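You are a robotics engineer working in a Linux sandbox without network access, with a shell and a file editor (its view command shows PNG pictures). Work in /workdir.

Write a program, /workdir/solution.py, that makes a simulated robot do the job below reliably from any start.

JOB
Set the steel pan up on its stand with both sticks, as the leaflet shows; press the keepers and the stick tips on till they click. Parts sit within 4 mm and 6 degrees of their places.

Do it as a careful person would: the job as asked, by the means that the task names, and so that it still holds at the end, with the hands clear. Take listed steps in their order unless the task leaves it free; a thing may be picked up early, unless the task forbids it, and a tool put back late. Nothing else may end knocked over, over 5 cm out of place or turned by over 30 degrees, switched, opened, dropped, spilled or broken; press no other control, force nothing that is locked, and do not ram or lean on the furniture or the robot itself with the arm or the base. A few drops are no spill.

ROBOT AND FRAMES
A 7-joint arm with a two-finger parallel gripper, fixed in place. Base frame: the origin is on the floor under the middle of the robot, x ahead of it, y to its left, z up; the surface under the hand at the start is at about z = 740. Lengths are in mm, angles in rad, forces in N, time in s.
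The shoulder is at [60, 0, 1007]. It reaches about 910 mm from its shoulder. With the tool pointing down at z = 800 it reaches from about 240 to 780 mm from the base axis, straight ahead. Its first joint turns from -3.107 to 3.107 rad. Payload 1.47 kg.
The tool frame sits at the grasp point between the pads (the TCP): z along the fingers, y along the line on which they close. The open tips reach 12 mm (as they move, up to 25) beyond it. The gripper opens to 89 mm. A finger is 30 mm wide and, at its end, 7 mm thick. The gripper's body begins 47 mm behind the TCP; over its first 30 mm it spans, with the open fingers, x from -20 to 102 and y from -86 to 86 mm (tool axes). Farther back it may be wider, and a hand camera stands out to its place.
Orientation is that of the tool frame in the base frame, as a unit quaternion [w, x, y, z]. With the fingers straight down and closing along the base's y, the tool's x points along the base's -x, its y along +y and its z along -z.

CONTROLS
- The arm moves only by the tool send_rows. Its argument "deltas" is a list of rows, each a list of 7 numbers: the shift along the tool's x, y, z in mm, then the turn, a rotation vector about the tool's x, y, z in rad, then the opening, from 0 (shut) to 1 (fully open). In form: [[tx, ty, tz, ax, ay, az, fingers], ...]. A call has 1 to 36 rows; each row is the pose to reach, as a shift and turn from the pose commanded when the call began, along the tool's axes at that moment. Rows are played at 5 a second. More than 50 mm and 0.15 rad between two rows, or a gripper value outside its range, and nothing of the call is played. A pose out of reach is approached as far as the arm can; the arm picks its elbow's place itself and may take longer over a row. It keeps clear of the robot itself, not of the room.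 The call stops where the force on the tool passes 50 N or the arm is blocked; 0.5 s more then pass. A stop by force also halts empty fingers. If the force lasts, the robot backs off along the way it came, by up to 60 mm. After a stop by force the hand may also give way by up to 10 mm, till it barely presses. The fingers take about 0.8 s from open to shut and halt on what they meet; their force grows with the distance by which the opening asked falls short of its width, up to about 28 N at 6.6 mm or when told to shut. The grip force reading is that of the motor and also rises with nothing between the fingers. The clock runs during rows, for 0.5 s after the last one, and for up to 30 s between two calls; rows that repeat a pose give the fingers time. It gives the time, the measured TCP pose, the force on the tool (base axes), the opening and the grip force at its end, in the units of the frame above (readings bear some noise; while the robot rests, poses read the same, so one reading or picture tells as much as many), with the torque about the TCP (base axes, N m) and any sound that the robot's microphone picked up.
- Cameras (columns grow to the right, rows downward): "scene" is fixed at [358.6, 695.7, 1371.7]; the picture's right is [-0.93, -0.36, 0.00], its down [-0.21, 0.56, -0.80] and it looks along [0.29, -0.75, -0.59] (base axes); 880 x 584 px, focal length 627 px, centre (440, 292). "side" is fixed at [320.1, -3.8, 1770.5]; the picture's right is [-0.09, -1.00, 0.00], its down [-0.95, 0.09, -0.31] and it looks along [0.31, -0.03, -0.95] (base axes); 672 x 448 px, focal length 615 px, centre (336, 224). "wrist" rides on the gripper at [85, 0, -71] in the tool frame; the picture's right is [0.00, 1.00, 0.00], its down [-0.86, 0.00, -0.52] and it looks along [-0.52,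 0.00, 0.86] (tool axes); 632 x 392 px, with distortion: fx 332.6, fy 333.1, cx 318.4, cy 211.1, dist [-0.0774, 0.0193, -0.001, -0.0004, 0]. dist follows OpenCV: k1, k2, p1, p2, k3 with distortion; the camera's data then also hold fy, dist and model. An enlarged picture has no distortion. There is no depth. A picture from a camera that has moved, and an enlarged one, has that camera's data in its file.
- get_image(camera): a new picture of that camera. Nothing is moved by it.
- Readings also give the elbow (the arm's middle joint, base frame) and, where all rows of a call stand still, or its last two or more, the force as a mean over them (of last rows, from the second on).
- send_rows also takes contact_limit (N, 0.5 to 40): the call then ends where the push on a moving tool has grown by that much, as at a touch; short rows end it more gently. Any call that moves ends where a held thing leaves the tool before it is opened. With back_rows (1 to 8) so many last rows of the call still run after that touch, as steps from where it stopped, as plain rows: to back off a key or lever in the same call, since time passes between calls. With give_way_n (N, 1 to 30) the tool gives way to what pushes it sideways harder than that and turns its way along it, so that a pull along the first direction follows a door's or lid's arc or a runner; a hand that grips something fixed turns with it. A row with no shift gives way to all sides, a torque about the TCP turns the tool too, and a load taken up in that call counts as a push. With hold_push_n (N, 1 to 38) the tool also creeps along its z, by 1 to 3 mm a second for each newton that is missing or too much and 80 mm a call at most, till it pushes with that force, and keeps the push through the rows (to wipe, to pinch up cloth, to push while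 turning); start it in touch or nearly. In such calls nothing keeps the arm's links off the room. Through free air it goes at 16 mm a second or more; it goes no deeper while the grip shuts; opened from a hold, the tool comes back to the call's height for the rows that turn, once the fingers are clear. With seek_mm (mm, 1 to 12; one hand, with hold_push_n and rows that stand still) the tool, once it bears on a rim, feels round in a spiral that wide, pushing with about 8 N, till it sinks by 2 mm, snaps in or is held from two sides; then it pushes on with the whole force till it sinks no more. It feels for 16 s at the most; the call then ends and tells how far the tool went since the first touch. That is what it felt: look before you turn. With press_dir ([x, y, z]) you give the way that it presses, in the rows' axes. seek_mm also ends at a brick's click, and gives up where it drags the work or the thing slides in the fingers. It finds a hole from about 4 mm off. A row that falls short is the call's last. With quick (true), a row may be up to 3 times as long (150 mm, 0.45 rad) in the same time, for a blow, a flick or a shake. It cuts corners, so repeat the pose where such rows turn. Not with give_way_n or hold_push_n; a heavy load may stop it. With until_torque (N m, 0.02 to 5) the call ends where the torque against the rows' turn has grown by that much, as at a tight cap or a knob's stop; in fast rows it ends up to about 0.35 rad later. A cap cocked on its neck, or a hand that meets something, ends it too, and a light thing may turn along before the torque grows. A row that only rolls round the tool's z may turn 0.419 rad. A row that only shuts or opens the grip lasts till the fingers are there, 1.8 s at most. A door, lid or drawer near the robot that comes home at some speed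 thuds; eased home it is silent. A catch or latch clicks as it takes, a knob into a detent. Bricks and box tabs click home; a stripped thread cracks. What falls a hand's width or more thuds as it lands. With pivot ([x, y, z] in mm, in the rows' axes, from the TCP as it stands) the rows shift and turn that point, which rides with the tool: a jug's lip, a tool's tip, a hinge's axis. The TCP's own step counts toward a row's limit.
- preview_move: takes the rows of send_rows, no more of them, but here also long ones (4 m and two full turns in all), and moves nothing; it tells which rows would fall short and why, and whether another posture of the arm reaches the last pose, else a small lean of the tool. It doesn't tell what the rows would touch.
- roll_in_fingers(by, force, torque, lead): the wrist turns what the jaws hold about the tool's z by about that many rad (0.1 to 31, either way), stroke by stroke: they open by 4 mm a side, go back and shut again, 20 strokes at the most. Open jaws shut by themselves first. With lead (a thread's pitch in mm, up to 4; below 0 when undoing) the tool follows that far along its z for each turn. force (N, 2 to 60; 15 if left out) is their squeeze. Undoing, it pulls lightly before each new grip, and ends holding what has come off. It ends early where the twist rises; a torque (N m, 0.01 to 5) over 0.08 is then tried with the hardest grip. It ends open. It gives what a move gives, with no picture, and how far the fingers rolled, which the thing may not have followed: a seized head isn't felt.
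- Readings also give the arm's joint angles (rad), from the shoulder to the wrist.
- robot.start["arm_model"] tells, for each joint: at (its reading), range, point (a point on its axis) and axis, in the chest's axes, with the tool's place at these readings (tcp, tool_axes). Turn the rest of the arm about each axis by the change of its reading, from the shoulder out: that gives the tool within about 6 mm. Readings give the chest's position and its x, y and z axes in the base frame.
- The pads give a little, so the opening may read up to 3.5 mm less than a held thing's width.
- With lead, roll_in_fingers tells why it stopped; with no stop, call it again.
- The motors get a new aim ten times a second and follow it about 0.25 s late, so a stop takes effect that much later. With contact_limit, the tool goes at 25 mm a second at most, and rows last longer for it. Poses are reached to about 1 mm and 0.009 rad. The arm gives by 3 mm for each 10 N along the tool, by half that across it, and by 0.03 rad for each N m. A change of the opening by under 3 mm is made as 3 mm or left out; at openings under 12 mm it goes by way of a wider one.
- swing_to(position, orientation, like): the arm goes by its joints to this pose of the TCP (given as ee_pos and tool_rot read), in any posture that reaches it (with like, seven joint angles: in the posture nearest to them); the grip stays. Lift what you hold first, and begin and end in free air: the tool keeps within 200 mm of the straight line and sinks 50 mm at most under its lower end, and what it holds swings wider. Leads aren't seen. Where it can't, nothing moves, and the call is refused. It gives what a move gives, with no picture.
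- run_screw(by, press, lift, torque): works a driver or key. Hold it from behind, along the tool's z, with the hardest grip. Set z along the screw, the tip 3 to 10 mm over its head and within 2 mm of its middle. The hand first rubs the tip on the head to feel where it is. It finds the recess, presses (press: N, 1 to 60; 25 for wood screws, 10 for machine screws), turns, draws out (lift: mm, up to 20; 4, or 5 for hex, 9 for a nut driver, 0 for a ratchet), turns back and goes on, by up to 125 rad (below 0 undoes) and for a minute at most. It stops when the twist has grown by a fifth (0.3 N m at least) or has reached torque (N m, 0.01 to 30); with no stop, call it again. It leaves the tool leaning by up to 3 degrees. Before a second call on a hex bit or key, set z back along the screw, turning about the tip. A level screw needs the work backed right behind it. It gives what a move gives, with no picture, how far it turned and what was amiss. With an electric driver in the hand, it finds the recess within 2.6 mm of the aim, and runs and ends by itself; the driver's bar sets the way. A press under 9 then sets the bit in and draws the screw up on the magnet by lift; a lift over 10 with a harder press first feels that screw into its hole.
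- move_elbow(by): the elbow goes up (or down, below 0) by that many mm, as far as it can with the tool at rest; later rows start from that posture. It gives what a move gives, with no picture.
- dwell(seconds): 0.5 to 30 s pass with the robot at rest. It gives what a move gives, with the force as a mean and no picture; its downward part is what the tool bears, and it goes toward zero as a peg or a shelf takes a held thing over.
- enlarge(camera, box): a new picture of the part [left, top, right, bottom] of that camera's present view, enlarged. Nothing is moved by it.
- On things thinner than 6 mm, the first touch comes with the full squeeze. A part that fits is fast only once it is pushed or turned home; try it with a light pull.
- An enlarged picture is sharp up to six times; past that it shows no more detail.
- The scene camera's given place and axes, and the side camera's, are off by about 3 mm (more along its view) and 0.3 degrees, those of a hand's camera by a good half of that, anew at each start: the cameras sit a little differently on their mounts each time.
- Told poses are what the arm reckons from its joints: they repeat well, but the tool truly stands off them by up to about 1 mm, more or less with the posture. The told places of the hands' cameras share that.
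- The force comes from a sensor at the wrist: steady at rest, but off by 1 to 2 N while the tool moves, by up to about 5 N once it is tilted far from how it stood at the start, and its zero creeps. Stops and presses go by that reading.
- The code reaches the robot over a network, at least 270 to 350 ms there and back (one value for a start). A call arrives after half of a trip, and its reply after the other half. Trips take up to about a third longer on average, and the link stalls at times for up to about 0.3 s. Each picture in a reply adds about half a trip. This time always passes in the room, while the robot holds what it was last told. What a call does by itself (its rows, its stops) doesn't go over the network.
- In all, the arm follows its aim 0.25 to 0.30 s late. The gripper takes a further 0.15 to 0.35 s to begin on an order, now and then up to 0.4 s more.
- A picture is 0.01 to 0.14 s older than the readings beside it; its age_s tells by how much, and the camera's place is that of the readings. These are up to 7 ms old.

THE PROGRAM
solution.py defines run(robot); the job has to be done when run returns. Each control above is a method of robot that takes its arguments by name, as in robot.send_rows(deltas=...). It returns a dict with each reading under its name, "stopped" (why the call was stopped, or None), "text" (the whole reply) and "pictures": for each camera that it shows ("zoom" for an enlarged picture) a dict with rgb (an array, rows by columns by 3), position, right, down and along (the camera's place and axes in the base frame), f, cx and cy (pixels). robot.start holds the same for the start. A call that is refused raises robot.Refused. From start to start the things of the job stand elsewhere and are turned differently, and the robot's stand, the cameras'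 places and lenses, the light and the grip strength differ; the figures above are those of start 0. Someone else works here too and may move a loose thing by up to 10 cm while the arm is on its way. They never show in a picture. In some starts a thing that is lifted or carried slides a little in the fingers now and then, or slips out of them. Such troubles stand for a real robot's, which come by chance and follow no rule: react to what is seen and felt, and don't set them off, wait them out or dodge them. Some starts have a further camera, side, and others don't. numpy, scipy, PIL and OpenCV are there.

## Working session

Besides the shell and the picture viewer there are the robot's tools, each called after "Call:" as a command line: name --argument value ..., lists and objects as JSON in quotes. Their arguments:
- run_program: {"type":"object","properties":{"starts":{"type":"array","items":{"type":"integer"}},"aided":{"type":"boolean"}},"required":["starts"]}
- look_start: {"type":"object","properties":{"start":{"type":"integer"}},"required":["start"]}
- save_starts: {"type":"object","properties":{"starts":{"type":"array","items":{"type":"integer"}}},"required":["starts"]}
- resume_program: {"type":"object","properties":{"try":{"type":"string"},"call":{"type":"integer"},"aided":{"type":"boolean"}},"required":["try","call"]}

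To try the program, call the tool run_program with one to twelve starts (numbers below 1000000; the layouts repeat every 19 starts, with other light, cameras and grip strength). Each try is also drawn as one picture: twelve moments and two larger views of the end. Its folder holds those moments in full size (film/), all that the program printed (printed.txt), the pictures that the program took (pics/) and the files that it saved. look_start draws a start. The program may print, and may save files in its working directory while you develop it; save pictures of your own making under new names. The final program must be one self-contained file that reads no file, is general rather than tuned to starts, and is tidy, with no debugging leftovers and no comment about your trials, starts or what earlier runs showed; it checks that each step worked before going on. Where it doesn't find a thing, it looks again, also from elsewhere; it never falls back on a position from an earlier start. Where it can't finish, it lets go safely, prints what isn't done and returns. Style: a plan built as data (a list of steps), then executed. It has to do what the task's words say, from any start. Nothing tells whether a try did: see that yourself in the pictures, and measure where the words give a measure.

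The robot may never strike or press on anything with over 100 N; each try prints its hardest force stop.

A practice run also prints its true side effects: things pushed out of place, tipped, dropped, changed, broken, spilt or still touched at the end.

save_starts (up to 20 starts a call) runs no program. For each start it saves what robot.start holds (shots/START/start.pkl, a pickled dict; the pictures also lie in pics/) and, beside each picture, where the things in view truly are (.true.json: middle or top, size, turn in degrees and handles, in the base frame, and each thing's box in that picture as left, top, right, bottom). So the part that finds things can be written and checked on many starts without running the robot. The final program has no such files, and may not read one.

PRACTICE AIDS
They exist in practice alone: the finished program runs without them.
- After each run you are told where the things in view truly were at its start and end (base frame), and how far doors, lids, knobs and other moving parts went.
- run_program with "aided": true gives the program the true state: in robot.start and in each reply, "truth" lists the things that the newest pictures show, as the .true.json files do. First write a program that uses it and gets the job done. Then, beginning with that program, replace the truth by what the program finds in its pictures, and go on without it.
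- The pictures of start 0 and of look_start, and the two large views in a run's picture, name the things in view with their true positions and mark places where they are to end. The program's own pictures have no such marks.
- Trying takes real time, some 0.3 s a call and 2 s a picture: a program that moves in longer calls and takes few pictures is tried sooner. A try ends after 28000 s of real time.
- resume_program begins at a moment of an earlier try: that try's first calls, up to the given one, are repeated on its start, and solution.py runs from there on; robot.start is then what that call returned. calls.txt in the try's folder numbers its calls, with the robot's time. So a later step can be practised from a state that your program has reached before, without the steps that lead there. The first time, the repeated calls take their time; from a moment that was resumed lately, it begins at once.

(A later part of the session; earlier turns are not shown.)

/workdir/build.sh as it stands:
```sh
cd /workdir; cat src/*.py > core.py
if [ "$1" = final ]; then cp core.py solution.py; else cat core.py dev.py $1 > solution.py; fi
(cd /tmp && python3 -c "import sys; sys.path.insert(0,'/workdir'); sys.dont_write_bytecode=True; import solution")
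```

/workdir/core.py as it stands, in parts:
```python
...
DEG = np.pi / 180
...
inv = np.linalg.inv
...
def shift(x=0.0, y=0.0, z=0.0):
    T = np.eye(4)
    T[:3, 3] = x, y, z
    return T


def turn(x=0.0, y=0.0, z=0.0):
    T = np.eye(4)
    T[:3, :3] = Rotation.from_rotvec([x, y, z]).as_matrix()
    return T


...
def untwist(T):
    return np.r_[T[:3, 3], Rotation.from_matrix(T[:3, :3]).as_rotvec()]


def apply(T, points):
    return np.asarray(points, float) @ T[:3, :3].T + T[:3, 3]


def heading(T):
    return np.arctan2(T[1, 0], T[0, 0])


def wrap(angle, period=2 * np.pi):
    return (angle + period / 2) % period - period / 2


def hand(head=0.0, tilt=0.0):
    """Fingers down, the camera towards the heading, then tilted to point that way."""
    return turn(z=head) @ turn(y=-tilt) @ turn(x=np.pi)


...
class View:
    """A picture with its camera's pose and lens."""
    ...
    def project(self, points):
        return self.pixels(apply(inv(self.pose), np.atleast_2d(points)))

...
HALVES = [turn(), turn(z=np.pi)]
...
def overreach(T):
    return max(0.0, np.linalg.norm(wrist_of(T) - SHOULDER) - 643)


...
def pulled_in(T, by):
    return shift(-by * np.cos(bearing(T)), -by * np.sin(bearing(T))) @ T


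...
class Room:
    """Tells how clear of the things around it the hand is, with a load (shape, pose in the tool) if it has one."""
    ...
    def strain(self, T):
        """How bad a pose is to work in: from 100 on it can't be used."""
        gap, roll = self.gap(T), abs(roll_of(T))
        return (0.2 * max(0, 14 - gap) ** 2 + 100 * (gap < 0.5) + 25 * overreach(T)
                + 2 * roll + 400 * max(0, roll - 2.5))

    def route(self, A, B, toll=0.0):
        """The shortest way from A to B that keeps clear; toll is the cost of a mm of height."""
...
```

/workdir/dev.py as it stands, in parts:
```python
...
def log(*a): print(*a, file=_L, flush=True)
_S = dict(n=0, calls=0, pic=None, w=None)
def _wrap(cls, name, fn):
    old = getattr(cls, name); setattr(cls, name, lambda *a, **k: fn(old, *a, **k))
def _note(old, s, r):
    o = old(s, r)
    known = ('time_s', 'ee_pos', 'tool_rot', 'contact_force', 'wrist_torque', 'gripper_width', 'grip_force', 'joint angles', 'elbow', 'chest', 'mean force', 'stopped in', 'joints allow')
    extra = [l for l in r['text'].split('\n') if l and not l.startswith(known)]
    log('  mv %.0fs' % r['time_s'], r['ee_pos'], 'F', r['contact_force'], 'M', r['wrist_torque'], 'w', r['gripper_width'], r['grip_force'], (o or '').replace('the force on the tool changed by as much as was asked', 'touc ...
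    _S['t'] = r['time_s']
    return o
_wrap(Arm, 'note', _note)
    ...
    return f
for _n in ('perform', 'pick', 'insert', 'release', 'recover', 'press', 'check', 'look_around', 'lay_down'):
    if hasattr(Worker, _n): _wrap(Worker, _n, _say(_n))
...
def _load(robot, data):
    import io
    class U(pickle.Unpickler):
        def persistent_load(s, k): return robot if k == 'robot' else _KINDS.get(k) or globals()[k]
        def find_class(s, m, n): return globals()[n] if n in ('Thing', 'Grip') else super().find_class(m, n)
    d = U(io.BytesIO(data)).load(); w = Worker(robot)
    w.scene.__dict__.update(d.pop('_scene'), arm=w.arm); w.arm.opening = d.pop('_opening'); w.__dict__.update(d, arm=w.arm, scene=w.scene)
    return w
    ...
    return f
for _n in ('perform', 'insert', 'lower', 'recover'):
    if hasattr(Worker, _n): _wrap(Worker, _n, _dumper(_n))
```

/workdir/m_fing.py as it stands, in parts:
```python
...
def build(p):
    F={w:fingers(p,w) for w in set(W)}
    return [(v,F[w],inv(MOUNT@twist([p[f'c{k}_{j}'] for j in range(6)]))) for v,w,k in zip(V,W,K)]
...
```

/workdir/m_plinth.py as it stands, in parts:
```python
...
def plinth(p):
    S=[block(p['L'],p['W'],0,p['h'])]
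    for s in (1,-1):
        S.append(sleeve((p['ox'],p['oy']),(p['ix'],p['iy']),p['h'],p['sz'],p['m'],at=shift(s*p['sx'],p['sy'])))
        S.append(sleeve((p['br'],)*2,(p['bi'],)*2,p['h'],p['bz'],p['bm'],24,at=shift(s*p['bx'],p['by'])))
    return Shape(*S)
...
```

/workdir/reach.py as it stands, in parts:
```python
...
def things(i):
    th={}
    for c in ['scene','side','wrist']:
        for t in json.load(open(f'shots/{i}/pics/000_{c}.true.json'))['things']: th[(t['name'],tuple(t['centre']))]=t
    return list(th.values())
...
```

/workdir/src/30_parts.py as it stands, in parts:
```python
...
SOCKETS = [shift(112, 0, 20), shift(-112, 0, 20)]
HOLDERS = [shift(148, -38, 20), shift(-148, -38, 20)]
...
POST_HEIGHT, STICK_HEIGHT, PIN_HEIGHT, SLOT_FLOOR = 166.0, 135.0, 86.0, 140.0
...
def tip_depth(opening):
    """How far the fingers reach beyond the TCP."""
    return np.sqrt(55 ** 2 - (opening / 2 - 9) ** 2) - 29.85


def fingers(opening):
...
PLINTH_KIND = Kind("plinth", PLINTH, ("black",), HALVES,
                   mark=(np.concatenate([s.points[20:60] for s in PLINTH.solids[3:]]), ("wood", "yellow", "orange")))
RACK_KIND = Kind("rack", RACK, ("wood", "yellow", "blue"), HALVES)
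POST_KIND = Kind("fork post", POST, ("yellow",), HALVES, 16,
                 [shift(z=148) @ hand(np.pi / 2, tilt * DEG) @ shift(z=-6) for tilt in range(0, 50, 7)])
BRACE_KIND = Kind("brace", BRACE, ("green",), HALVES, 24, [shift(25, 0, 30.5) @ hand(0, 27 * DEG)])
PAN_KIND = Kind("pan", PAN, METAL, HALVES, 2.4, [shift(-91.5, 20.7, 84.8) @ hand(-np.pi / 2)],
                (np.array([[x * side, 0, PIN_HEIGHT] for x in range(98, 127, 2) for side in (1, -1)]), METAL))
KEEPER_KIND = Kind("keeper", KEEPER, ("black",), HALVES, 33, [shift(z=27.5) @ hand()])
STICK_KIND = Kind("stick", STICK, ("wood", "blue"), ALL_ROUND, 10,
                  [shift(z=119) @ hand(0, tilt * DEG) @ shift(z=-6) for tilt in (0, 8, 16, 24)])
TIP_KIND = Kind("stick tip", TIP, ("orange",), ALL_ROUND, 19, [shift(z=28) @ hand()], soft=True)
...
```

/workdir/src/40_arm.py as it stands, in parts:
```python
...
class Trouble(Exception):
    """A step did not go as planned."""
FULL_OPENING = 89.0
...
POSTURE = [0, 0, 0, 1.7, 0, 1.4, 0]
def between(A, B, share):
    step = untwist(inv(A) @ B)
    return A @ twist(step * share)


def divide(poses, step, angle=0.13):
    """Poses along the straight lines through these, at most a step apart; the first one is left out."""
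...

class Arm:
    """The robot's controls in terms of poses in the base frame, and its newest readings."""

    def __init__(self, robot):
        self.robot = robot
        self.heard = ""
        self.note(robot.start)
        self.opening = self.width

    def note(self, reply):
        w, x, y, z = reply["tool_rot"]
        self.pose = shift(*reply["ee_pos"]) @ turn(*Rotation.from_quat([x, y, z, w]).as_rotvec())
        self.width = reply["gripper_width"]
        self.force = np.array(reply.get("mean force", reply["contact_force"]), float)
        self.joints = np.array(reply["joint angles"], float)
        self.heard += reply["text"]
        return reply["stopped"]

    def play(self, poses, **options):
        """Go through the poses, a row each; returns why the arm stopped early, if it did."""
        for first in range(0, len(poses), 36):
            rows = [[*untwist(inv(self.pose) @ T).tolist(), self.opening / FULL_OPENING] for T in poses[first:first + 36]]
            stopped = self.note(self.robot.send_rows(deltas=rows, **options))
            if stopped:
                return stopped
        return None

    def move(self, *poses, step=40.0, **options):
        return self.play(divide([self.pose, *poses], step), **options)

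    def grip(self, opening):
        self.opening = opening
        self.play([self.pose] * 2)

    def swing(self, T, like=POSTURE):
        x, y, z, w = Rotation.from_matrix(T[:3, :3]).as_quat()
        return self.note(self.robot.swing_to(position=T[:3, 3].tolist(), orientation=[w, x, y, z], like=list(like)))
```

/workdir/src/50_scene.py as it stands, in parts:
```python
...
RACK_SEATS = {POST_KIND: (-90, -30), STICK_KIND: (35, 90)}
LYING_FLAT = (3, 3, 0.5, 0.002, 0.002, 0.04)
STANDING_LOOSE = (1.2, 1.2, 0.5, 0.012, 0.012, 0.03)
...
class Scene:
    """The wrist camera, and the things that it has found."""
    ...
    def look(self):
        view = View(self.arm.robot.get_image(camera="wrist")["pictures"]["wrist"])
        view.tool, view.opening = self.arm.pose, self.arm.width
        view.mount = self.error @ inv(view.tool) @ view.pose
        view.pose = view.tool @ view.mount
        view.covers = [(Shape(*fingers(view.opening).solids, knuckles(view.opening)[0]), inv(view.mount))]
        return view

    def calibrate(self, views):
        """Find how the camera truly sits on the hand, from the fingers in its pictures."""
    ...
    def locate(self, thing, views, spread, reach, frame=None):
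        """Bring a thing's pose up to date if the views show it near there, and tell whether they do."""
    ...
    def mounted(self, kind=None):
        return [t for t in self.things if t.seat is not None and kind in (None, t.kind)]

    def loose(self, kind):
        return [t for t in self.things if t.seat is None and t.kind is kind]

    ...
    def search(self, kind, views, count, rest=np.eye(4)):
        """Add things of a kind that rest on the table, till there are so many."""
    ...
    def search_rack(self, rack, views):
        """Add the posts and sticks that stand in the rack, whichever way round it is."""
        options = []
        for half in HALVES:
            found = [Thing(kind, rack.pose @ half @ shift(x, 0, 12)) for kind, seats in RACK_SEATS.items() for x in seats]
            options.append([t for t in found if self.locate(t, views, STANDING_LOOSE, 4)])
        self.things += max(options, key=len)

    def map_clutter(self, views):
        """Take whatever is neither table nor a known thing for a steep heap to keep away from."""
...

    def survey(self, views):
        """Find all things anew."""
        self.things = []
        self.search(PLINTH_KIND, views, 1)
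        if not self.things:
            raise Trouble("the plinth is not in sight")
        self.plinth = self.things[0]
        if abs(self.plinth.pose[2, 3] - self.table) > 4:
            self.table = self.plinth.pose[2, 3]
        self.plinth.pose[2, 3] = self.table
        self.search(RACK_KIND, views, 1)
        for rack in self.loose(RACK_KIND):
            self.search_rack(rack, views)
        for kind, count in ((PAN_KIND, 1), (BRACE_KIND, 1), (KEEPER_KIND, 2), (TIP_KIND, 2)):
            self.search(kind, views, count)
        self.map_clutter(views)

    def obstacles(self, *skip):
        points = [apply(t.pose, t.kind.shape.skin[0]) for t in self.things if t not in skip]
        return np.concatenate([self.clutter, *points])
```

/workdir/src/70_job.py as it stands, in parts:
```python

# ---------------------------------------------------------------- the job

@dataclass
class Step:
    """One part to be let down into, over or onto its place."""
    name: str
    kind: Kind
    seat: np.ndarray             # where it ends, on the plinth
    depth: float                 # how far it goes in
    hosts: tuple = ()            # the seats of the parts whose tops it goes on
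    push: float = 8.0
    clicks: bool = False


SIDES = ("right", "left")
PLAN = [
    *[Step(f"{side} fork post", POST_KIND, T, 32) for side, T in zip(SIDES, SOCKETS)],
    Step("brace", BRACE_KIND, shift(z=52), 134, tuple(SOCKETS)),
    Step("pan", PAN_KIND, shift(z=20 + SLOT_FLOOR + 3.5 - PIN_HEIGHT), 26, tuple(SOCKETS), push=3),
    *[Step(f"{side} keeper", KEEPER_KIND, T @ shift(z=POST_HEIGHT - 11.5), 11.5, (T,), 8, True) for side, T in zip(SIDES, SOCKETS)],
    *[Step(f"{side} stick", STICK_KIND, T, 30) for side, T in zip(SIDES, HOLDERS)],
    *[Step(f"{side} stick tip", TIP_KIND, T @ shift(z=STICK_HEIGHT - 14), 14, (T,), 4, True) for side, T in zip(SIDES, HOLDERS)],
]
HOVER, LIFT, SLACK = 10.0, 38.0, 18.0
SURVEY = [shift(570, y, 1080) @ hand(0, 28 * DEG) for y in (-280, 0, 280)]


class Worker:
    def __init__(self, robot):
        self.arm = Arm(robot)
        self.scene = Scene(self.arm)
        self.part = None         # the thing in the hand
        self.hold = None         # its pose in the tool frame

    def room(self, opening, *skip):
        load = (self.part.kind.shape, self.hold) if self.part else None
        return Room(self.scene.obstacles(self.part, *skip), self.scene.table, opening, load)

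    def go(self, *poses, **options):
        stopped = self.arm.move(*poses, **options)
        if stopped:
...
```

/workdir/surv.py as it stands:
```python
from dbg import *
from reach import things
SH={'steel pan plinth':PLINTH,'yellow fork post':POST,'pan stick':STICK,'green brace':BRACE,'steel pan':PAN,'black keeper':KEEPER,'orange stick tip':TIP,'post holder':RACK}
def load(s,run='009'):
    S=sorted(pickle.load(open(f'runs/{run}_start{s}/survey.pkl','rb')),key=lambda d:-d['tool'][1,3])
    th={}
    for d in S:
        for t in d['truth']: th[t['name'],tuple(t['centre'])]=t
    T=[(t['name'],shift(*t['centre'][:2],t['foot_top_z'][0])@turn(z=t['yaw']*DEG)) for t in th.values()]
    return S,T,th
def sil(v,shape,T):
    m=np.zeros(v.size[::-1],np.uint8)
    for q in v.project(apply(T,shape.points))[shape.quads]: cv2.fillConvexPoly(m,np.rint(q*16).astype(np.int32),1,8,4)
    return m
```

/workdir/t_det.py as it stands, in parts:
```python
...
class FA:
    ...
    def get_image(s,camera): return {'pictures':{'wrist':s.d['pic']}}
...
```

View /workdir/runs/011_start0/film.png

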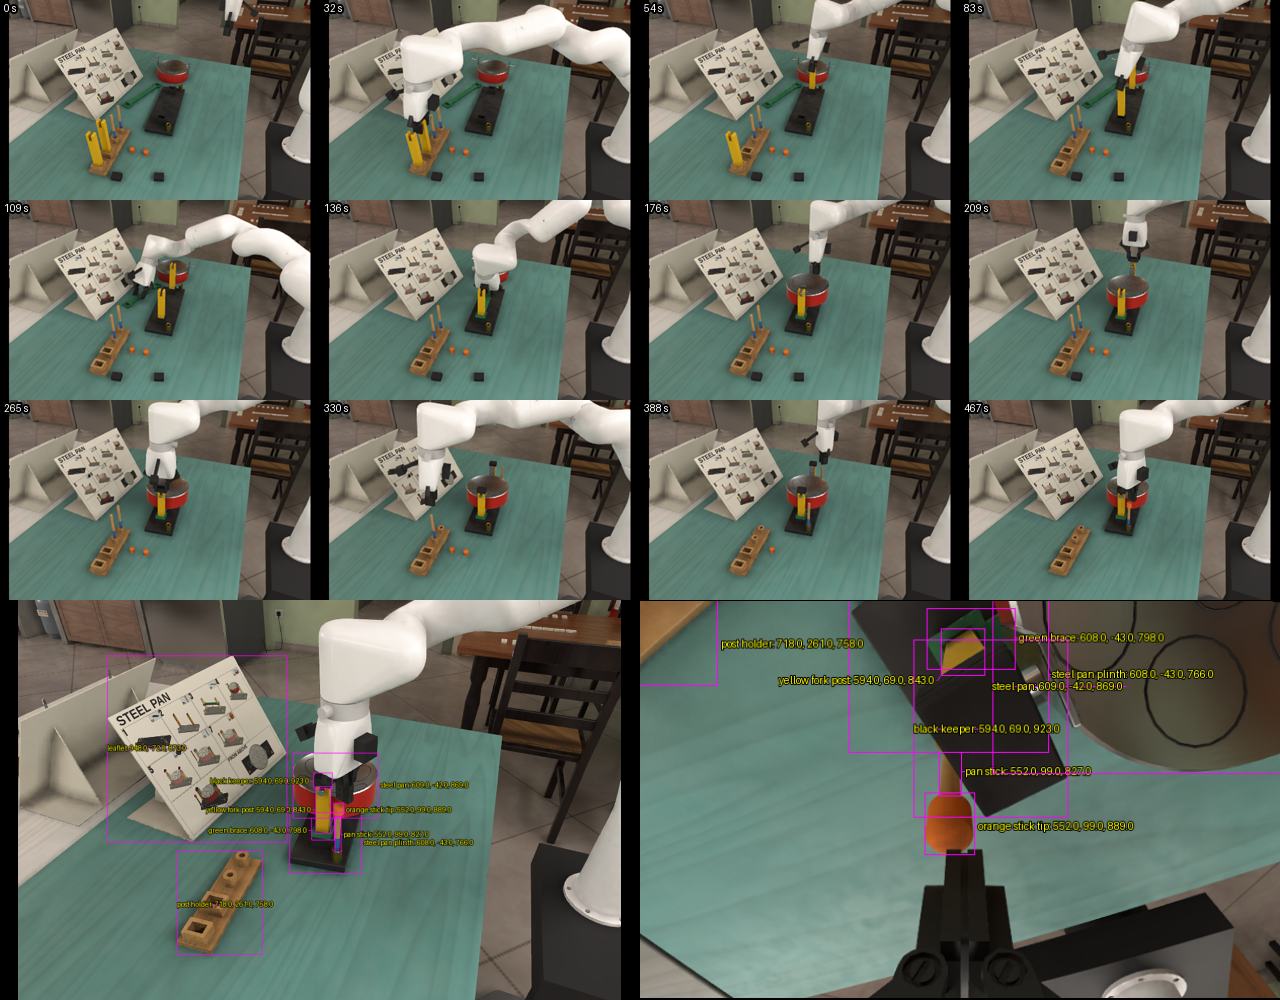

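```bash
cd /workdir && grep -rh -o "stopped in row.*" runs/00*/printed.txt runs/00*/log.txt 2>/dev/null | sed 's/row [0-9]*/row N/' | cut -c1-420 | sort | uniq -c | sort -rn | head -5; grep -h -o "'out of reach.*" runs/01*/log.txt | cut -c1-420 | head -2; grep -c snap runs/011_start0/log.txt; grep -h -o "heard.*" runs/*/log.txt runs/*/printed.txt | cut -c1-60 | sort | uniq -c; cat t_plan.py t_det.py
```

```text
      4 stopped in row N: the force on the tool changed by as much as was asked; the commanded pose now lies on the row's line, as far along as the tool got
      1 stopped in row N: the force on the tool passed its limit at 69 N (the readings are from after the stop); the commanded pose is now the measured one 49.1
      1 stopped in row N: the force on the tool passed its limit at 54 N (the readings are from after the stop); the commanded pose is now the measured one 53.7
      1 stopped in row N: the force on the tool changed by as much as was asked; the commanded pose now lies on the row's line, as far along as the tool got [] 63.8
      1 stopped in row N: the force on the tool changed by as much as was asked; the commanded pose now lies on the row's line, as far along as the tool got [] 53.9
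'out of reach, approached as far as the arm can: row 14 (row 14: the arm is stretched; short by 9.0 mm and 0.0 rad)', "joints allow a turn about the tool's z of: [3.142, -3.142]"]
4
      6 heard: snap']
from t_det import *
for s in map(int,sys.argv[1:]):
    sc,views,T=scene(s); w=Worker.__new__(Worker); w.scene=sc; w.part=None; at=SURVEY[2]; out=[]; t0=time.time()
    for st in PLAN:
        part,grip,et=w.choose(st); G=part.pose@grip; k=st.kind
        r1=w.room(k.width+SLACK); g0=w.room(k.width+SLACK,part).gap(G)
        try: a=r1.route(at,G@shift(z=-80))
        except Trouble: a=None
        w.part,w.hold=part,inv(grip); H=sc.plinth.pose@st.seat@et@grip; r=w.room(k.width)
        try: b=r.route(shift(z=LIFT)@G,shift(z=st.depth+18)@H,1.); hb='%d'%(max(x[2,3] for x in b)-H[2,3]-st.depth-18)
        except Trouble: hb='NONE'
        w.part=None; g1=w.room(k.width+6,part).gap(H); part.pose=H@inv(grip); part.seat=st.seat; at=H@shift(z=-60)
        out.append('%s r%.0f/%.0f t%.0f o%.0f g%.0f/%.0f h%s%s'%(k.name[-4:],roll_of(G)/DEG,roll_of(H)/DEG,np.arccos(-G[2,2].clip(-1,1))/DEG,overreach(G),g0,g1,hb,'' if a else ' NOWAY'))
    print(s,'%.0fs'%(time.time()-t0),' | '.join(out))
from surv import *
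import core,time,sys
NM={'plinth':'steel pan plinth','fork post':'yellow fork post','stick':'pan stick','brace':'green brace','pan':'steel pan','keeper':'black keeper','stick tip':'orange stick tip','rack':'post holder'}
class FA:
    def __init__(s): s.robot=s
    def get_image(s,camera): return {'pictures':{'wrist':s.d['pic']}}
    def set(s,d): s.d=d; s.pose=d['tool']; s.width=d['width']
def scene(s):
    S,T,th=load(s); a=FA(); sc=Scene(a)
    def V():
        o=[]
        for d in S: a.set(d); o.append(sc.look())
        return o
    sc.calibrate(V()); views=V(); sc.survey(views); return sc,views,T
if __name__=='__main__':
  ol=Scene.locate; of=Scene.fit; os_=Scene.shows; L={}
  def fit(s,*a): r=of(s,*a); L['s']=r[1]; L['c']=-1; return r
  def shows(s,*a): r=os_(s,*a); L['c']=r; return r
  def locate(s,t,*a): r=ol(s,t,*a); t.q=(L['s'],L['c']); (r or rej.append('%s %.2f %.2f'%(t.kind.name,*t.q))); return r
  Scene.fit,Scene.shows,Scene.locate=fit,shows,locate
  for s in map(int,sys.argv[1:]):
    rej=[]; t0=time.time(); sc,views,T=scene(s); out=[]
    for t in sc.things:
        P=min((P for n,P in T if n==NM[t.kind.name]),key=lambda P:np.linalg.norm(P[:2,3]-t.pose[:2,3]))
        e=np.linalg.norm(P[:2,3]-t.pose[:2,3]); ya=wrap(heading(P)-heading(t.pose),2*np.pi if t.kind is PLINTH_KIND else np.pi)/DEG*(len(t.kind.turns)<3)
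        out.append('%s %.1f/%.0f(%.2f %.2f)'%(t.kind.name[-4:],e,ya,*t.q))
    print(s,len(sc.things),'%.1fs'%(time.time()-t0),'z%.1f'%sc.table,len(sc.clutter),' '.join(out),'REJ',rej)
```

```bash
cd /workdir && cp -r src /tmp/src_011 && python3 - <<'EOF'
p='src/40_arm.py'; s=open(p).read()
s=s[:s.index('class Arm:')]+'''class Arm:
    """The robot's controls in terms of poses in the base frame, and its newest readings."""

    def __init__(self, robot):
        self.robot = robot
        self.clicked = False
        self.note(robot.start)
        self.aim = self.pose         # the pose last commanded
        self.opening = self.width    # the opening last commanded

    def note(self, reply):
        w, x, y, z = reply["tool_rot"]
        self.pose = shift(*reply["ee_pos"]) @ turn(*Rotation.from_quat([x, y, z, w]).as_rotvec())
        self.width = reply["gripper_width"]
        self.force = np.array(reply["contact_force"], float)
        self.clicked |= any(line.startswith("heard") and ("snap" in line or "click" in line)
                            for line in reply["text"].splitlines())

    def play(self, poses, **options):
        """Go through the poses, a row each; returns why the arm stopped early, if it did."""
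        for first in range(0, len(poses), 36):
            batch = poses[first:first + 36]
            rows = [[*untwist(inv(self.aim) @ T).tolist(), self.opening / FULL_OPENING] for T in batch]
            reply = self.robot.send_rows(deltas=rows, **options)
            self.note(reply)
            if reply["stopped"] or "out of reach" in reply["text"]:
                self.aim = self.pose
                return reply["stopped"] or "the pose is out of reach"
            pressing = self.force[2] > 2
            self.aim = batch[-1] if pressing else between(batch[-1], self.pose, 0.3)
        return None

    def move(self, *poses, step=40.0, **options):
        return self.play(divide([self.aim, *poses], step), **options)

    def grip(self, opening):
        self.opening = opening
        self.play([self.aim] * 2)

    def swing(self, T):
        x, y, z, w = Rotation.from_matrix(T[:3, :3]).as_quat()
        self.note(self.robot.swing_to(position=T[:3, 3].tolist(), orientation=[w, x, y, z], like=POSTURE))
        self.aim = self.pose
'''
open(p,'w').write(s)

p='src/30_parts.py'; s=open(p).read()
s=s.replace("shift(-91.5, 20.7, 84.8)","shift(-91.5, 20.7, 92.5)")
open(p,'w').write(s)

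p='src/50_scene.py'; s=open(p).read()
a=s.index('    def survey(self, views):'); b=s.index('    def obstacles')
s=s[:a]+'''    def survey(self, views):
        """Find all things anew but for the mounted ones, which stay with the plinth."""
        self.things = [t for t in self.things if t is self.plinth or t.seat is not None]
        if not (self.plinth and self.locate(self.plinth, views, LYING_FLAT, 8)):
            parts, self.things = self.mounted(), []
            self.search(PLINTH_KIND, views, 1)
            self.plinth = self.things[0] if self.things else self.plinth
            if not self.plinth:
                return
            for part in parts:
                part.pose = self.plinth.pose @ part.seat
            self.things = [self.plinth, *parts]
        if abs(self.plinth.pose[2, 3] - self.table) > 4:
            self.table = self.plinth.pose[2, 3]
        self.search(RACK_KIND, views, 1)
        for rack in self.loose(RACK_KIND):
            self.search_rack(rack, views)
        for kind, count in COUNTS.items():
            self.search(kind, views, count)
        self.map_clutter(views)

'''+s[b:]
s=s.replace('''LYING_FLAT = ''','''COUNTS = {PAN_KIND: 1, BRACE_KIND: 1, KEEPER_KIND: 2, TIP_KIND: 2}
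LYING_FLAT = ''')
open(p,'w').write(s)

open('src/70_job.py','w').write('''

# ---------------------------------------------------------------- the job

@dataclass(eq=False)
class Step:
    """One part to be let down into, over or onto its place."""
    name: str
    kind: Kind
    seat: np.ndarray             # where it ends, on the plinth
    depth: float                 # how far it goes in
    hosts: tuple = ()            # the seats of the parts whose tops it goes on
    slack: float = 4.0           # how far short of its seat it may be let go
    clicks: bool = False


SIDES = ("right", "left")
PLAN = [
    *[Step(f"{side} fork post", POST_KIND, T, 32) for side, T in zip(SIDES, SOCKETS)],
    Step("brace", BRACE_KIND, shift(z=52), 134, tuple(SOCKETS)),
    Step("pan", PAN_KIND, shift(z=20 + SLOT_FLOOR + 3.5 - PIN_HEIGHT), 26, tuple(SOCKETS), slack=12),
    *[Step(f"{side} keeper", KEEPER_KIND, T @ shift(z=POST_HEIGHT - 11.5), 11.5, (T,), slack=5, clicks=True)
      for side, T in zip(SIDES, SOCKETS)],
    *[Step(f"{side} stick", STICK_KIND, T, 30) for side, T in zip(SIDES, HOLDERS)],
    *[Step(f"{side} stick tip", TIP_KIND, T @ shift(z=STICK_HEIGHT - 16), 16, (T,), slack=11, clicks=True)
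      for side, T in zip(SIDES, HOLDERS)],
]
ATTEMPTS = 5
HOVER, LIFT, SLACK = 10.0, 38.0, 18.0
SURVEY = [shift(570, y, 1080) @ hand(0, 28 * DEG) for y in (-280, 0, 280)]
SECOND_SURVEY = [shift(x, y, 1050) @ hand(np.arctan2(y, x), tilt * DEG)
                 for x, y, tilt in ((380, 330, 20), (640, 200, 35), (400, 0, 20), (640, -200, 35), (380, -330, 20))]
NUDGES = [(0, 0), (0, 0), (1.5, 0), (-1.5, 0), (0, 1.5), (0, -1.5)]


class Worker:
    def __init__(self, robot):
        self.arm = Arm(robot)
        self.scene = Scene(self.arm)
        self.part = None         # the thing in the hand
        self.hold = None         # its pose in the tool frame
        self.origin = None       # where it was taken from

    def room(self, opening, *skip):
        load = (self.part.kind.shape, self.hold) if self.part else None
        return Room(self.scene.obstacles(self.part, *skip), self.scene.table, opening, load)

    def go(self, *poses, **options):
        stopped = self.arm.move(*poses, **options)
        if self.part and not self.holding():
            raise Trouble(f"the {self.part.kind.name} has left the fingers")
        if stopped:
            raise Trouble(stopped)

    def holding(self):
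        kind = self.part.kind
        return self.arm.width > (self.arm.opening + 0.6 if kind.soft else kind.width * 0.6)

    def travel(self, goal, opening=None):
        room = self.room(max(self.arm.width, opening or 0))
        self.arm.opening = self.arm.opening if opening is None else opening
        self.go(*room.route(self.arm.aim, goal, 1.0 if self.part else 0.0), step=25 if self.part else 40)

    def begin(self):
        arm, scene = self.arm, self.scene
        arm.swing(pulled_in(SURVEY[0 if arm.pose[1, 3] < 0 else -1], 80))
        views = [scene.look()]
        arm.grip(25)
        scene.calibrate([*views, scene.look()])

    def look_around(self, kind):
        """Survey the table, and again from other places while the plinth or a loose thing of this kind is missing."""
        scene, views = self.scene, []
        for poses in (SURVEY, SECOND_SURVEY):
            for pose in poses if poses[0][1, 3] * self.arm.aim[1, 3] > 0 else poses[::-1]:
                self.travel(pose, FULL_OPENING)
                views.append(scene.look())
            scene.survey(views)
            if scene.plinth and scene.loose(kind):
                return
        raise Trouble(f"no {kind.name if scene.plinth else 'plinth'} is in sight")

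    def choose(self, step):
        """The part, the grip on it and its turn at the seat that leave the hand most room at both ends."""
        scene, kind = self.scene, step.kind
        home, options = scene.plinth.pose @ step.seat, []
        there = self.room(kind.width + 8, *(self.hosts(step) if kind is PAN_KIND else []))
        ends = [[sum(there.strain(shift(z=up) @ home @ T @ grip) for up in (0, step.depth + HOVER)) for T in kind.turns]
                for grip in kind.grips]
        for part in scene.loose(kind):
            here = self.room(kind.width + SLACK, part)
            for number, (grip, costs) in enumerate(zip(kind.grips, ends)):
                for T in kind.turns:
                    tool = part.pose @ T @ grip
                    cost = here.strain(tool) + here.strain(shift(z=LIFT) @ tool) + min(costs) + 4 * number
                    cost += np.linalg.norm(part.pose[:3, 3] - home[:3, 3]) / 20
                    options.append((cost, part, T, grip, kind.turns[int(np.argmin(costs))]))
        cost, part, T, grip, end_turn = min(options, key=lambda option: option[0])
        part.pose = part.pose @ T
        return part, grip, end_turn

    def hosts(self, step):
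        return [t for seat in step.hosts for t in self.scene.mounted() if np.allclose(t.seat, seat)]

    def pick(self, part, grip):
        arm, scene, kind = self.arm, self.scene, part.kind
        standing = kind in RACK_SEATS
        near = 48 if standing or kind is PAN_KIND else 28
        above = part.pose @ grip @ shift(z=-near - 45)
        self.travel(pulled_in(above, 2 * overreach(above)), kind.width + SLACK)
        for back, reach in ((near, 8), (0, 4)):
            if not scene.locate(part, [scene.look()], STANDING_LOOSE if standing else LYING_FLAT, reach):
                raise Trouble(f"the {kind.name} is not where it was")
            if back:
                self.go(part.pose @ grip @ shift(z=-back), step=15)
        self.go(part.pose @ grip @ shift(z=2 - near), part.pose @ grip, step=3, contact_limit=4)
        arm.grip(kind.width - 3.5 if kind.soft else 0)
        self.part, self.hold, self.origin = part, inv(grip), part.pose
        if not self.holding() or arm.width > kind.width + 2:
            self.part = None
            raise Trouble(f"the fingers closed to {arm.width} mm on the {kind.name}")
        self.go(shift(z=LIFT) @ arm.aim, step=6)

    def sight_part(self, view):
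        """Find how the part sits in the fingers."""
        part = self.part
        part.pose = view.tool @ self.hold
        spread, pads = np.array([2, 0.6, 2, 0.012, 0.04, 0.012]), view.tool @ shift(z=15)
        if not any(self.scene.locate(part, [view], spread * k, 8 * k, pads) for k in (1, 3)):
            raise Trouble(f"the {part.kind.name} doesn't show in the hand")
        self.hold = inv(view.tool) @ part.pose

    def sight_place(self, step, view):
        """Find the part's poses at the mouth of its place and at home."""
        scene = self.scene
        if not scene.locate(scene.plinth, [view], (1.5, 1.5, 0.5, 0.002, 0.002, 0.008), 5):
            raise Trouble("the plinth is not where it was")
        drifts = []
        for host in self.hosts(step):
            scene.locate(host, [view], (0.4, 0.4, 0.5, 0.008, 0.008, 0.015), 4)
            top = [0, 0, host.kind.shape.points[:, 2].max()]
            drifts.append(apply(inv(scene.plinth.pose) @ host.pose, top) - apply(host.seat, top))
        drift = np.mean(drifts, 0) if drifts else np.zeros(3)
        skew = (drifts[0][1] - drifts[-1][1]) / 224 if drifts else 0.0
        mouth = scene.plinth.pose @ shift(*drift[:2], step.depth) @ step.seat @ turn(z=skew)
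        return mouth, scene.plinth.pose @ step.seat

    def line_up(self, step, end_turn):
        """Bring the part over its place, looking at both; returns the tool's poses at the mouth and at home."""
        for _ in range(4):
            view = self.scene.look()
            self.sight_part(view)
            mouth, home = [T @ end_turn @ inv(self.hold) for T in self.sight_place(step, view)]
            goal, points = shift(z=HOVER) @ mouth, apply(self.hold, self.part.kind.shape.points)
            if (np.abs(apply(goal, points) - apply(self.arm.aim, points)).max(0) < [1, 1, 3]).all():
                break
            self.go(shift(z=max(0, goal[2, 3] - self.arm.aim[2, 3])) @ self.arm.aim, goal, step=3)
        return mouth, home

    def lower(self, mouth, home, limit):
        """Let the part down till it bears on something; returns how far short of home that is."""
        inside = between(mouth, home, 6 / (mouth[2, 3] - home[2, 3]))
        rows = divide([self.arm.aim, shift(z=HOVER - 2) @ mouth, inside], 1.7)
        rows += divide([inside, shift(z=4) @ home], 40) + divide([shift(z=4) @ home, shift(z=-4 - limit) @ home], 1.4)
        self.arm.play(rows, contact_limit=limit)
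        if not self.holding():
            raise Trouble(f"the {self.part.kind.name} has left the fingers")
        return self.arm.pose[2, 3] - home[2, 3]

    def insert(self, step, end_turn):
        self.travel(shift(z=step.depth + HOVER + 8) @ self.scene.plinth.pose @ step.seat @ end_turn @ inv(self.hold))
        self.arm.clicked = False
        for nudge in NUDGES:
            mouth, home = [shift(*nudge) @ T for T in self.line_up(step, end_turn)]
            if self.lower(mouth, home, 8) < step.slack:
                return
            self.go(shift(z=HOVER) @ mouth, step=4)
        raise Trouble(f"the {step.name} doesn't go in")

    def let_go(self):
        """Open the fingers a little and draw them back."""
        self.part = None
        self.arm.grip(min(FULL_OPENING, self.arm.width + 8))
        self.go(self.arm.aim @ shift(z=-60), step=8, contact_limit=8)

    def check(self, step, part):
        """Make sure that the part sits in its place, looking again from farther off if need be."""
        scene = self.scene
        for back in (0, 50, 50):
            if back:
                self.go(pulled_in(shift(z=back) @ self.arm.aim, 25))
            view = scene.look()
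            scene.locate(scene.plinth, [view], (1.5, 1.5, 0.5, 0.002, 0.002, 0.008), 5)
            part.pose = scene.plinth.pose @ step.seat @ min(
                part.kind.turns, key=lambda T: abs(heading(inv(part.pose) @ scene.plinth.pose @ step.seat @ T)))
            home = part.pose
            if scene.locate(part, [view], (1, 1, 3, 0.012, 0.012, 0.02), 8):
                miss = untwist(inv(home) @ part.pose)
                if np.linalg.norm(miss[:2]) < 4 and abs(miss[2]) < (step.slack if step.clicks else 4):
                    return
        raise Trouble(f"the {step.name} doesn't sit in its place")

    def press(self, step, part):
        """Push the part home with the shut fingertips, harder each time till it clicks."""
        arm, room = self.arm, self.room(0, part)
        top = apply(part.pose, [0, 0, part.kind.shape.points[:, 2].max() + tip_depth(0)])
        touch = min((shift(*top) @ hand(a * DEG) for a in range(0, 360, 15)), key=room.strain)
        self.travel(shift(z=15) @ touch, 0)
        for force in (20, 40, 40):
            # the arm gives outward under the push, so the push slants inward
            arm.move(shift(z=3) @ touch, pulled_in(shift(z=-force - 8) @ touch, 0.12 * (force + 8)),
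                     step=2, contact_limit=force)
            self.go(shift(z=6) @ touch, step=4)
            if arm.clicked:
                break
        self.go(shift(z=60) @ touch, step=10)
        if not arm.clicked:
            raise Trouble(f"the {step.name} doesn't click")

    def perform(self, step):
        scene = self.scene
        if not scene.loose(step.kind):
            self.look_around(step.kind)
        part, grip, end_turn = self.choose(step)
        self.pick(part, grip)
        self.insert(step, end_turn)
        part.pose = self.arm.pose @ self.hold
        self.let_go()
        self.check(step, part)
        if step.clicks and not self.arm.clicked:
            self.press(step, part)
            self.check(step, part)
        part.seat = step.seat

    def put_back(self):
        """Set the held part down where it was taken from."""
        home = self.origin @ inv(self.hold)
        self.travel(shift(z=LIFT) @ home)
        self.arm.move(shift(z=-10) @ home, step=2, contact_limit=6)
        self.part.pose = self.origin

    def recover(self):
        """Get the hand free after a trouble, and forget where the loose things were."""
        if self.part and self.holding():
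            self.put_back()
        self.let_go()
        self.scene.stale = True

    def achieve(self, step):
        for _ in range(ATTEMPTS):
            try:
                if getattr(self.scene, "stale", False):
                    self.scene.stale = False
                    self.look_around(step.kind)
                self.perform(step)
                return True
            except Trouble as trouble:
                print(f"{step.name}: {trouble}")
                if "in sight" in str(trouble):
                    return False
                self.recover()
        return False


def run(robot):
    worker = Worker(robot)
    worker.begin()
    for number, step in enumerate(PLAN):
        if not worker.achieve(step):
            print("Not done:", ", ".join(step.name for step in PLAN[number:]))
            return
    worker.travel(pulled_in(SURVEY[1], 100), FULL_OPENING)
    print("Done.")
''')

p='dev.py'; s=open(p).read()
s=s.replace("""    o = old(s, r)
    known""","""    old(s, r); o = r['stopped']
    known""").replace("""    _S['t'] = r['time_s']
    return o""","""    _S['t'] = r['time_s']""")
s=s.replace("""(o or '').replace('the force on the tool changed by as much as was asked', 'touch')[:90]""","""(o or '').replace("the force on the tool changed by as much as was asked; the commanded pose now lies on the row's line, as far along as the tool got", 'touch')[:200]""")
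s=s.replace("('perform', 'pick', 'insert', 'release', 'recover', 'press', 'check', 'look_around', 'lay_down')","('perform', 'pick', 'insert', 'recover', 'press', 'check', 'look_around', 'put_back')")
s=s.replace("('perform', 'insert', 'lower', 'recover')","('perform', 'insert', 'recover')")
s+='''
def _play(old, s, poses, **k):
    r = old(s, poses, **k)
    if not r: log('  err', untwist(inv(shift(*poses[-1][:3, 3])) @ s.pose @ inv(shift(*-poses[-1][:3, 3]) @ poses[-1]))[:3].round(1), (untwist(inv(poses[-1]) @ s.pose)[3:] / DEG).round(2))
    return r
_wrap(Arm, 'play', _play)
def _lower(old, s, *a):
    r = old(s, *a); log('  SHORT %.1f' % r); return r
_wrap(Worker, 'lower', _lower)
'''
open(p,'w').write(s)
EOF
bash build.sh
```

```text
(no output)
```

Call:
run_program --starts '[1,2]'

```text
start 1: the program ran to its end; ended at 441 s after 194 calls; force stops 0; side effects: none; picture: runs/012_start1/film.png
truly, at the start (base frame, mm): steel pan plinth middle [577.0, -22.0, 766.0], turned -81.0 degrees; yellow fork post middle [710.0, 399.0, 835.0], turned -100.0 degrees; pan stick middle [689.0, 276.0, 819.0], turned -100.0 degrees; yellow fork post middle [700.0, 340.0, 835.0], turned -100.0 degrees; pan stick middle [679.0, 222.0, 819.0], turned -100.0 degrees; green brace middle [708.0, -10.0, 746.0], turned -92.0 degrees; steel pan middle [612.0, -389.0, 791.0], turned 11.0 degrees; black keeper middle [511.0, 409.0, 748.0], turned -86.0 degrees; orange stick tip middle [533.0, 281.0, 750.0], turned -91.0 degrees; black keeper middle [483.0, 229.0, 748.0], turned -53.0 degrees; orange stick tip middle [556.0, 228.0, 750.0], turned -119.0 degrees
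truly, at the end (base frame, mm): steel pan plinth middle [577.0, -22.0, 766.0], turned -81.0 degrees; yellow fork post middle [559.0, 89.0, 843.0], turned -81.0 degrees; pan stick middle [516.0, 118.0, 827.0], turned -141.0 degrees; yellow fork post middle [596.0, -133.0, 843.0], turned -81.0 degrees; pan stick middle [563.0, -174.0, 827.0], turned -81.0 degrees; green brace middle [578.0, -22.0, 798.0], turned 99.0 degrees; steel pan middle [577.0, -21.0, 869.0], turned 99.0 degrees; black keeper middle [559.0, 89.0, 923.0], turned -81.0 degrees; orange stick tip middle [516.0, 118.0, 889.0], turned -172.0 degrees; black keeper middle [596.0, -133.0, 923.0], turned -81.0 degrees; orange stick tip middle [563.0, -174.0, 889.0], turned -125.0 degrees
Done.

start 2: the program ran to its end; ended at 497 s after 239 calls; force stops 0; side effects: none; picture: runs/012_start2/film.png
truly, at the start (base frame, mm): steel pan plinth middle [569.0, -32.0, 766.0], turned -83.0 degrees; yellow fork post middle [733.0, 338.0, 835.0], turned -93.0 degrees; pan stick middle [727.0, 213.0, 819.0], turned -93.0 degrees; yellow fork post middle [730.0, 278.0, 835.0], turned -93.0 degrees; pan stick middle [724.0, 159.0, 819.0], turned -93.0 degrees; green brace middle [717.0, -22.0, 746.0], turned -85.0 degrees; steel pan middle [625.0, -338.0, 791.0], turned 13.0 degrees; black keeper middle [542.0, 314.0, 748.0], turned -57.0 degrees; orange stick tip middle [640.0, 251.0, 750.0], turned -69.0 degrees; black keeper middle [655.0, 350.0, 748.0], turned -75.0 degrees; orange stick tip middle [531.0, 189.0, 750.0], turned -76.0 degrees
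truly, at the end (base frame, mm): steel pan plinth middle [569.0, -32.0, 766.0], turned -83.0 degrees; yellow fork post middle [556.0, 79.0, 843.0], turned -83.0 degrees; pan stick middle [513.0, 110.0, 827.0], turned -128.0 degrees; yellow fork post middle [581.0, -143.0, 843.0], turned -83.0 degrees; pan stick middle [547.0, -184.0, 827.0], turned -69.0 degrees; green brace middle [569.0, -32.0, 798.0], turned -83.0 degrees; steel pan middle [568.0, -32.0, 869.0], turned 97.0 degrees; black keeper middle [581.0, -143.0, 923.0], turned 96.0 degrees; orange stick tip middle [513.0, 110.0, 889.0], turned -123.0 degrees; black keeper middle [556.0, 79.0, 923.0], turned -83.0 degrees; orange stick tip middle [547.0, -184.0, 889.0], turned -87.0 degrees
pan: the pan has left the fingers
Done.
```

```bash
cd /workdir && grep -h -E "SHORT" runs/012_start[12]/log.txt | tr -d '\n'; echo; grep -h " NO " runs/012_start[12]/log.txt | grep -v "sup 0.00" | cut -c1-130; grep -h "  err" runs/012_start[12]/log.txt | tr -d '[]' | awk '{n++; for(i=2;i<=7;i++){s[i]+=$i;q[i]+=$i*$i}} END{for(i=2;i<=7;i++) printf "%.2f/%.2f ", s[i]/n, sqrt(q[i]/n); print n}'; grep -v -E "route|  err" runs/012_start2/log.txt | cut -c1-260 | awk '/PERFORM pan/{n++} /PERFORM right keeper/{n=9} n>=1 && n<9' | head -60
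```

```text
  SHORT -0.8  SHORT -1.2  SHORT -0.5  SHORT 19.9  SHORT 3.3  SHORT 1.6  SHORT 1.1  SHORT 1.5  SHORT 1.1  SHORT 5.8  SHORT 4.1  SHORT 28.0  SHORT -0.5  SHORT -1.0  SHORT -1.9  SHORT 21.5  SHORT 21.0  SHORT 21.8  SHORT 4.5  SHORT 3.7  SHORT 2.6  SHORT 2.1  SHORT 2.3  SHORT 8.2  SHORT 12.4  SHORT 7.6
-0.27/0.66 0.07/0.50 -0.06/0.59 0.00/0.15 -0.03/0.18 -0.02/0.16 249
PERFORM pan cpu 8
  chose at [ 532. -340.  832.] roll -41 tilt 0 over 0.0
PICK   cpu 8
  mv 134s [531.7, -340.6, 924.0] F [0.1, -0.2, 0.5] M [0.01, 0.0, 0.0] w 20.0 0.1  
  see [22] pan OK [-0.5  1.2 -0.4] [0.  0.  0.3] sup 0.96 col 0.97 at [ 624.6 -338.3  739. ]
  mv 136s [530.7, -338.7, 879.0] F [-0.4, 0.1, 0.3] M [-0.02, -0.06, 0.01] w 20.0 0.0  
  see [23] pan OK [-0.3  0.3 -0.3] [-0.  -0.   0.2] sup 0.94 col 0.96 at [ 624.2 -338.1  738.7]
  mv 141s [530.3, -339.3, 830.2] F [-0.2, -0.3, 0.6] M [0.04, -0.03, 0.01] w 20.0 0.1  
  mv 143s [530.4, -339.3, 830.6] F [-0.1, 0.0, 0.7] M [0.01, -0.04, -0.01] w 3.2 25.5  
  mv 146s [531.1, -339.1, 869.0] F [-0.2, -0.3, 0.1] M [0.05, -0.02, 0.01] w 0.0 17.4  
  TROUBLE in pick the pan has left the fingers
  TROUBLE in perform the pan has left the fingers
STATE 65 recover
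RECOVER cpu 8
  mv 147s [530.6, -339.4, 868.1] F [-0.2, -0.1, 0.4] M [0.0, -0.02, 0.0] w 8.0 0.1  
  mv 151s [530.2, -339.3, 929.1] F [-0.4, -0.1, 0.6] M [0.01, -0.05, 0.01] w 8.0 0.1  
LOOK_AROUND pan cpu 8
  mv 154s [569.8, -280.0, 1080.6] F [-0.4, -0.2, 0.8] M [0.02, 0.01, 0.02] w 88.8 0.0  
  mv 157s [568.8, 0.5, 1080.2] F [-0.4, 0.4, 0.4] M [-0.06, -0.03, -0.01] w 88.8 0.0  
  mv 160s [569.1, 280.3, 1080.5] F [-0.1, 0.2, 0.3] M [-0.02, 0.01, 0.0] w 88.8 0.1  
STATE 73 perform
PERFORM pan cpu 10
  chose at [ 528. -344.  832.] roll -39 tilt 0 over 0.0
PICK   cpu 10
  mv 168s [529.3, -344.1, 924.2] F [-0.1, -0.3, 0.5] M [0.03, -0.01, 0.01] w 20.0 0.1  
  see [27] pan OK [-0.4  1.  -1. ] [0.  0.  0.3] sup 0.96 col 0.98 at [ 621.6 -339.1  738.8]
  mv 170s [528.7, -343.3, 878.1] F [-0.1, -0.1, 0.9] M [0.01, -0.02, 0.01] w 20.0 0.0  
  see [28] pan OK [ 0.1  0.4 -0.2] [-0.   0.   0.1] sup 0.94 col 0.96 at [ 621.6 -338.6  738.6]
  mv 175s [528.0, -342.9, 830.3] F [-0.4, 0.5, 0.7] M [-0.08, -0.06, 0.02] w 20.0 0.1  
  mv 177s [528.0, -343.1, 830.7] F [0.3, -0.9, 0.6] M [0.0, 0.02, -0.02] w 3.2 24.8  
  mv 179s [528.1, -342.3, 869.4] F [-0.3, -0.2, -3.8] M [-0.02, 0.4, 0.0] w 3.2 25.8  
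STATE 80 insert
INSERT pan  cpu 11
  mv 185s [558.3, -126.3, 951.2] F [-0.2, -0.2, -3.9] M [-0.41, 0.02, 0.0] w 3.2 25.9  
  see [29] pan OK [-1.8  1.8 -1.2] [0.2 0.9 0.4] sup 0.97 col 0.96 at [568.  -35.6 857. ]
  see [29] plinth OK [-0.9 -0.4 -0.2] [-0.   0.  -0.1] sup 0.99 col 0.78 at [567.7 -33.6 737.9]
  see [29] fork post OK [-0.2 -0.   0.4] [ 0.2 -0.3 -0.2] sup 0.91 col 0.82 at [ 580.1 -144.9  758.3]
  see [29] fork post NO [0. 0. 0.] [-0.  0. -0.] sup 0.00 col -1.00 at [555.   77.7 758. ]
  mv 188s [558.5, -125.9, 942.7] F [-0.1, 0.2, -4.0] M [-0.47, 0.03, 0.01] w 3.2 25.5  
  see [30] pan OK [ 0.3 -0.6  0.7] [-0.2  0.  -0.1] sup 0.97 col 0.97 at [568.5 -33.1 850.8]
  see [30] plinth OK [-0.2  0.  -0.2] [-0.   0.   0.1] sup 1.00 col 0.75 at [567.7 -33.4 737.7]
  see [30] fork post OK [-0.  -0.   0.1] [ 0.1 -0.  -0.2] sup 0.98 col 0.86 at [ 580.3 -144.7  758.2]
  see [30] fork post NO [0. 0. 0.] [-0.  0. -0.] sup 0.00 col -1.00 at [554.7  77.9 757.9]
  mv 190s [558.7, -126.8, 943.0] F [-0.3, -0.3, -4.1] M [-0.39, 0.02, 0.01] w 3.2 25.7  
  see [31] pan OK [ 0.4 -0.1 -0.8] [ 0.1  0.1 -0. ] sup 0.96 col 0.97 at [567.8 -33.5 850.4]
  see [31] plinth OK [ 0.1 -0.4 -0.2] [0.  0.  0.1] sup 0.97 col 0.74 at [567.3 -33.5 737.5]
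  see [31] fork post OK [-0.   0.1  0.1] [-0.1 -0.  -0.1] sup 0.98 col 0.88 at [ 580.1 -144.7  758.1]
  see [31] fork post NO [ 0.  0. -0.] [ 0.  0. -0.] sup 0.00 col -1.00 at [554.2  77.7 757.7]
  mv 192s [557.6, -127.1, 943.0] F [-0.1, 0.0, -4.3] M [-0.45, 0.03, 0.01] w 3.2 25.7  
  see [32] pan OK [-0.6  0.3  0.2] [ 0.1  0.1 -0. ] sup 0.97 col 0.97 at [567.2 -34.  851. ]
  see [32] plinth OK [ 0.1 -0.1 -0.2] [-0.   0.  -0.1] sup 0.98 col 0.74 at [567.2 -33.6 737.3]
  see [32] fork post OK [-0.1  0.   0.1] [ 0.  -0.   0.1] sup 0.98 col 0.87 at [ 579.9 -144.8  758. ]
  see [32] fork post NO [-0. -0.  0.] [-0.  0.  0.] sup 0.00 col -1.00 at [554.2  77.6 757.6]
  mv 196s [558.1, -127.4, 928.0] F [-0.1, -0.1, -4.3] M [-0.39, 0.02, 0.0] w 3.2 25.1 stopped in row 12: touch 
  SHORT 21.5
  mv 197s [557.8, -126.0, 942.7] F [-0.5, -0.3, -4.4] M [-0.39, -0.03, 0.01] w 3.2 25.9  
  see [33] pan OK [ 0.1  0.8 -0.3] [ 0.1 -0.1  0.7] sup 0.99 col 0.96 at [566.  -32.8 850.5]
  see [33] plinth OK [-0.2 -0.  -0.1] [-0.   0.   0.2] sup 0.97 col 0.76 at [567.1 -33.4 737.3]
  see [33] fork post OK [-0.  -0.   0.3] [ 0.4 -0.2  0.1] sup 0.79 col 0.86 at [ 580.2 -144.6  758.1]
  see [33] fork post NO [-0. -0.  0.] [ 0. -0. -0.] sup 0.00 col -1.00 at [553.8  77.8 757.5]
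```

```bash
cd /workdir && cat > mkresume.sh <<'EOF'
#!/bin/bash
# mkresume.sh runs/xxx N test.py : dev build with state N embedded as _DATA, test.py defines run()
cd /workdir
python3 - "$1" "$2" <<'PY' > /tmp/state.py
import sys,base64
d=open('%s/state%03d.pkl'%(sys.argv[1],int(sys.argv[2])),'rb').read()
print("import base64,zlib\n_DATA=zlib.decompress(base64.b64decode(%r))"%base64.b64encode(__import__('zlib').compress(d)).decode())
PY
cat /tmp/state.py $3 > /tmp/extra.py; bash build.sh /tmp/extra.py
EOF
cat > /tmp/t1.py <<'EOF'
def zoom(w, cam, P, r, name):
    pic = w.arm.robot.get_image(camera=cam)["pictures"][cam]; v = View(pic); c = v.project(P)[0]
    z = w.arm.robot.enlarge(camera=cam, box=[int(c[0]-r*1.4), int(c[1]-r), int(c[0]+r*1.4), int(c[1]+r)])["pictures"]["zoom"]
    cv2.imwrite(name, np.asarray(z["rgb"])[..., ::-1])
def run(robot):
    w = _load(robot, _DATA); step = PLAN[3]; arm = w.arm
    P = w.scene.plinth.pose
    et = min(HALVES, key=lambda T: abs(wrap(heading(P @ step.seat @ T @ inv(w.hold)) + 0.0 - heading(shift()) - 0)))
    et = min(HALVES, key=lambda T: (P @ step.seat @ T @ inv(w.hold))[1, 3])
    w.travel(shift(z=step.depth + HOVER + 8) @ P @ step.seat @ et @ inv(w.hold))
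    mouth, home = w.line_up(step, et)
    log('home', home[:3, 3], 'hold', untwist(inv(PAN_KIND.grips[0]) @ inv(w.hold)))
    for z in (26, 23, 20, 17, 14, 11):
        arm.move(shift(z=z) @ home, step=1.5); r = robot.dwell(seconds=0.6); log(z, r['text'].replace('\n', ' ')[:260])
        if arm.force[2] > 2: break
    for h in w.hosts(step):
        zoom(w, 'scene', apply(h.pose, [0, 0, 166]), 30, 'z_s%d.png' % (h.pose[1, 3] > 0))
    zoom(w, 'wrist', apply(arm.pose, [0, 0, 10]), 70, 'z_w.png')
EOF
bash mkresume.sh runs/012_start2 80 /tmp/t1.py; sed -n 78,82p runs/012_start2/calls.txt
```

```text
78 174.9 s send_rows
79 176.8 s send_rows
80 179.2 s send_rows
81 185.3 s send_rows
82 185.6 s get_image
```

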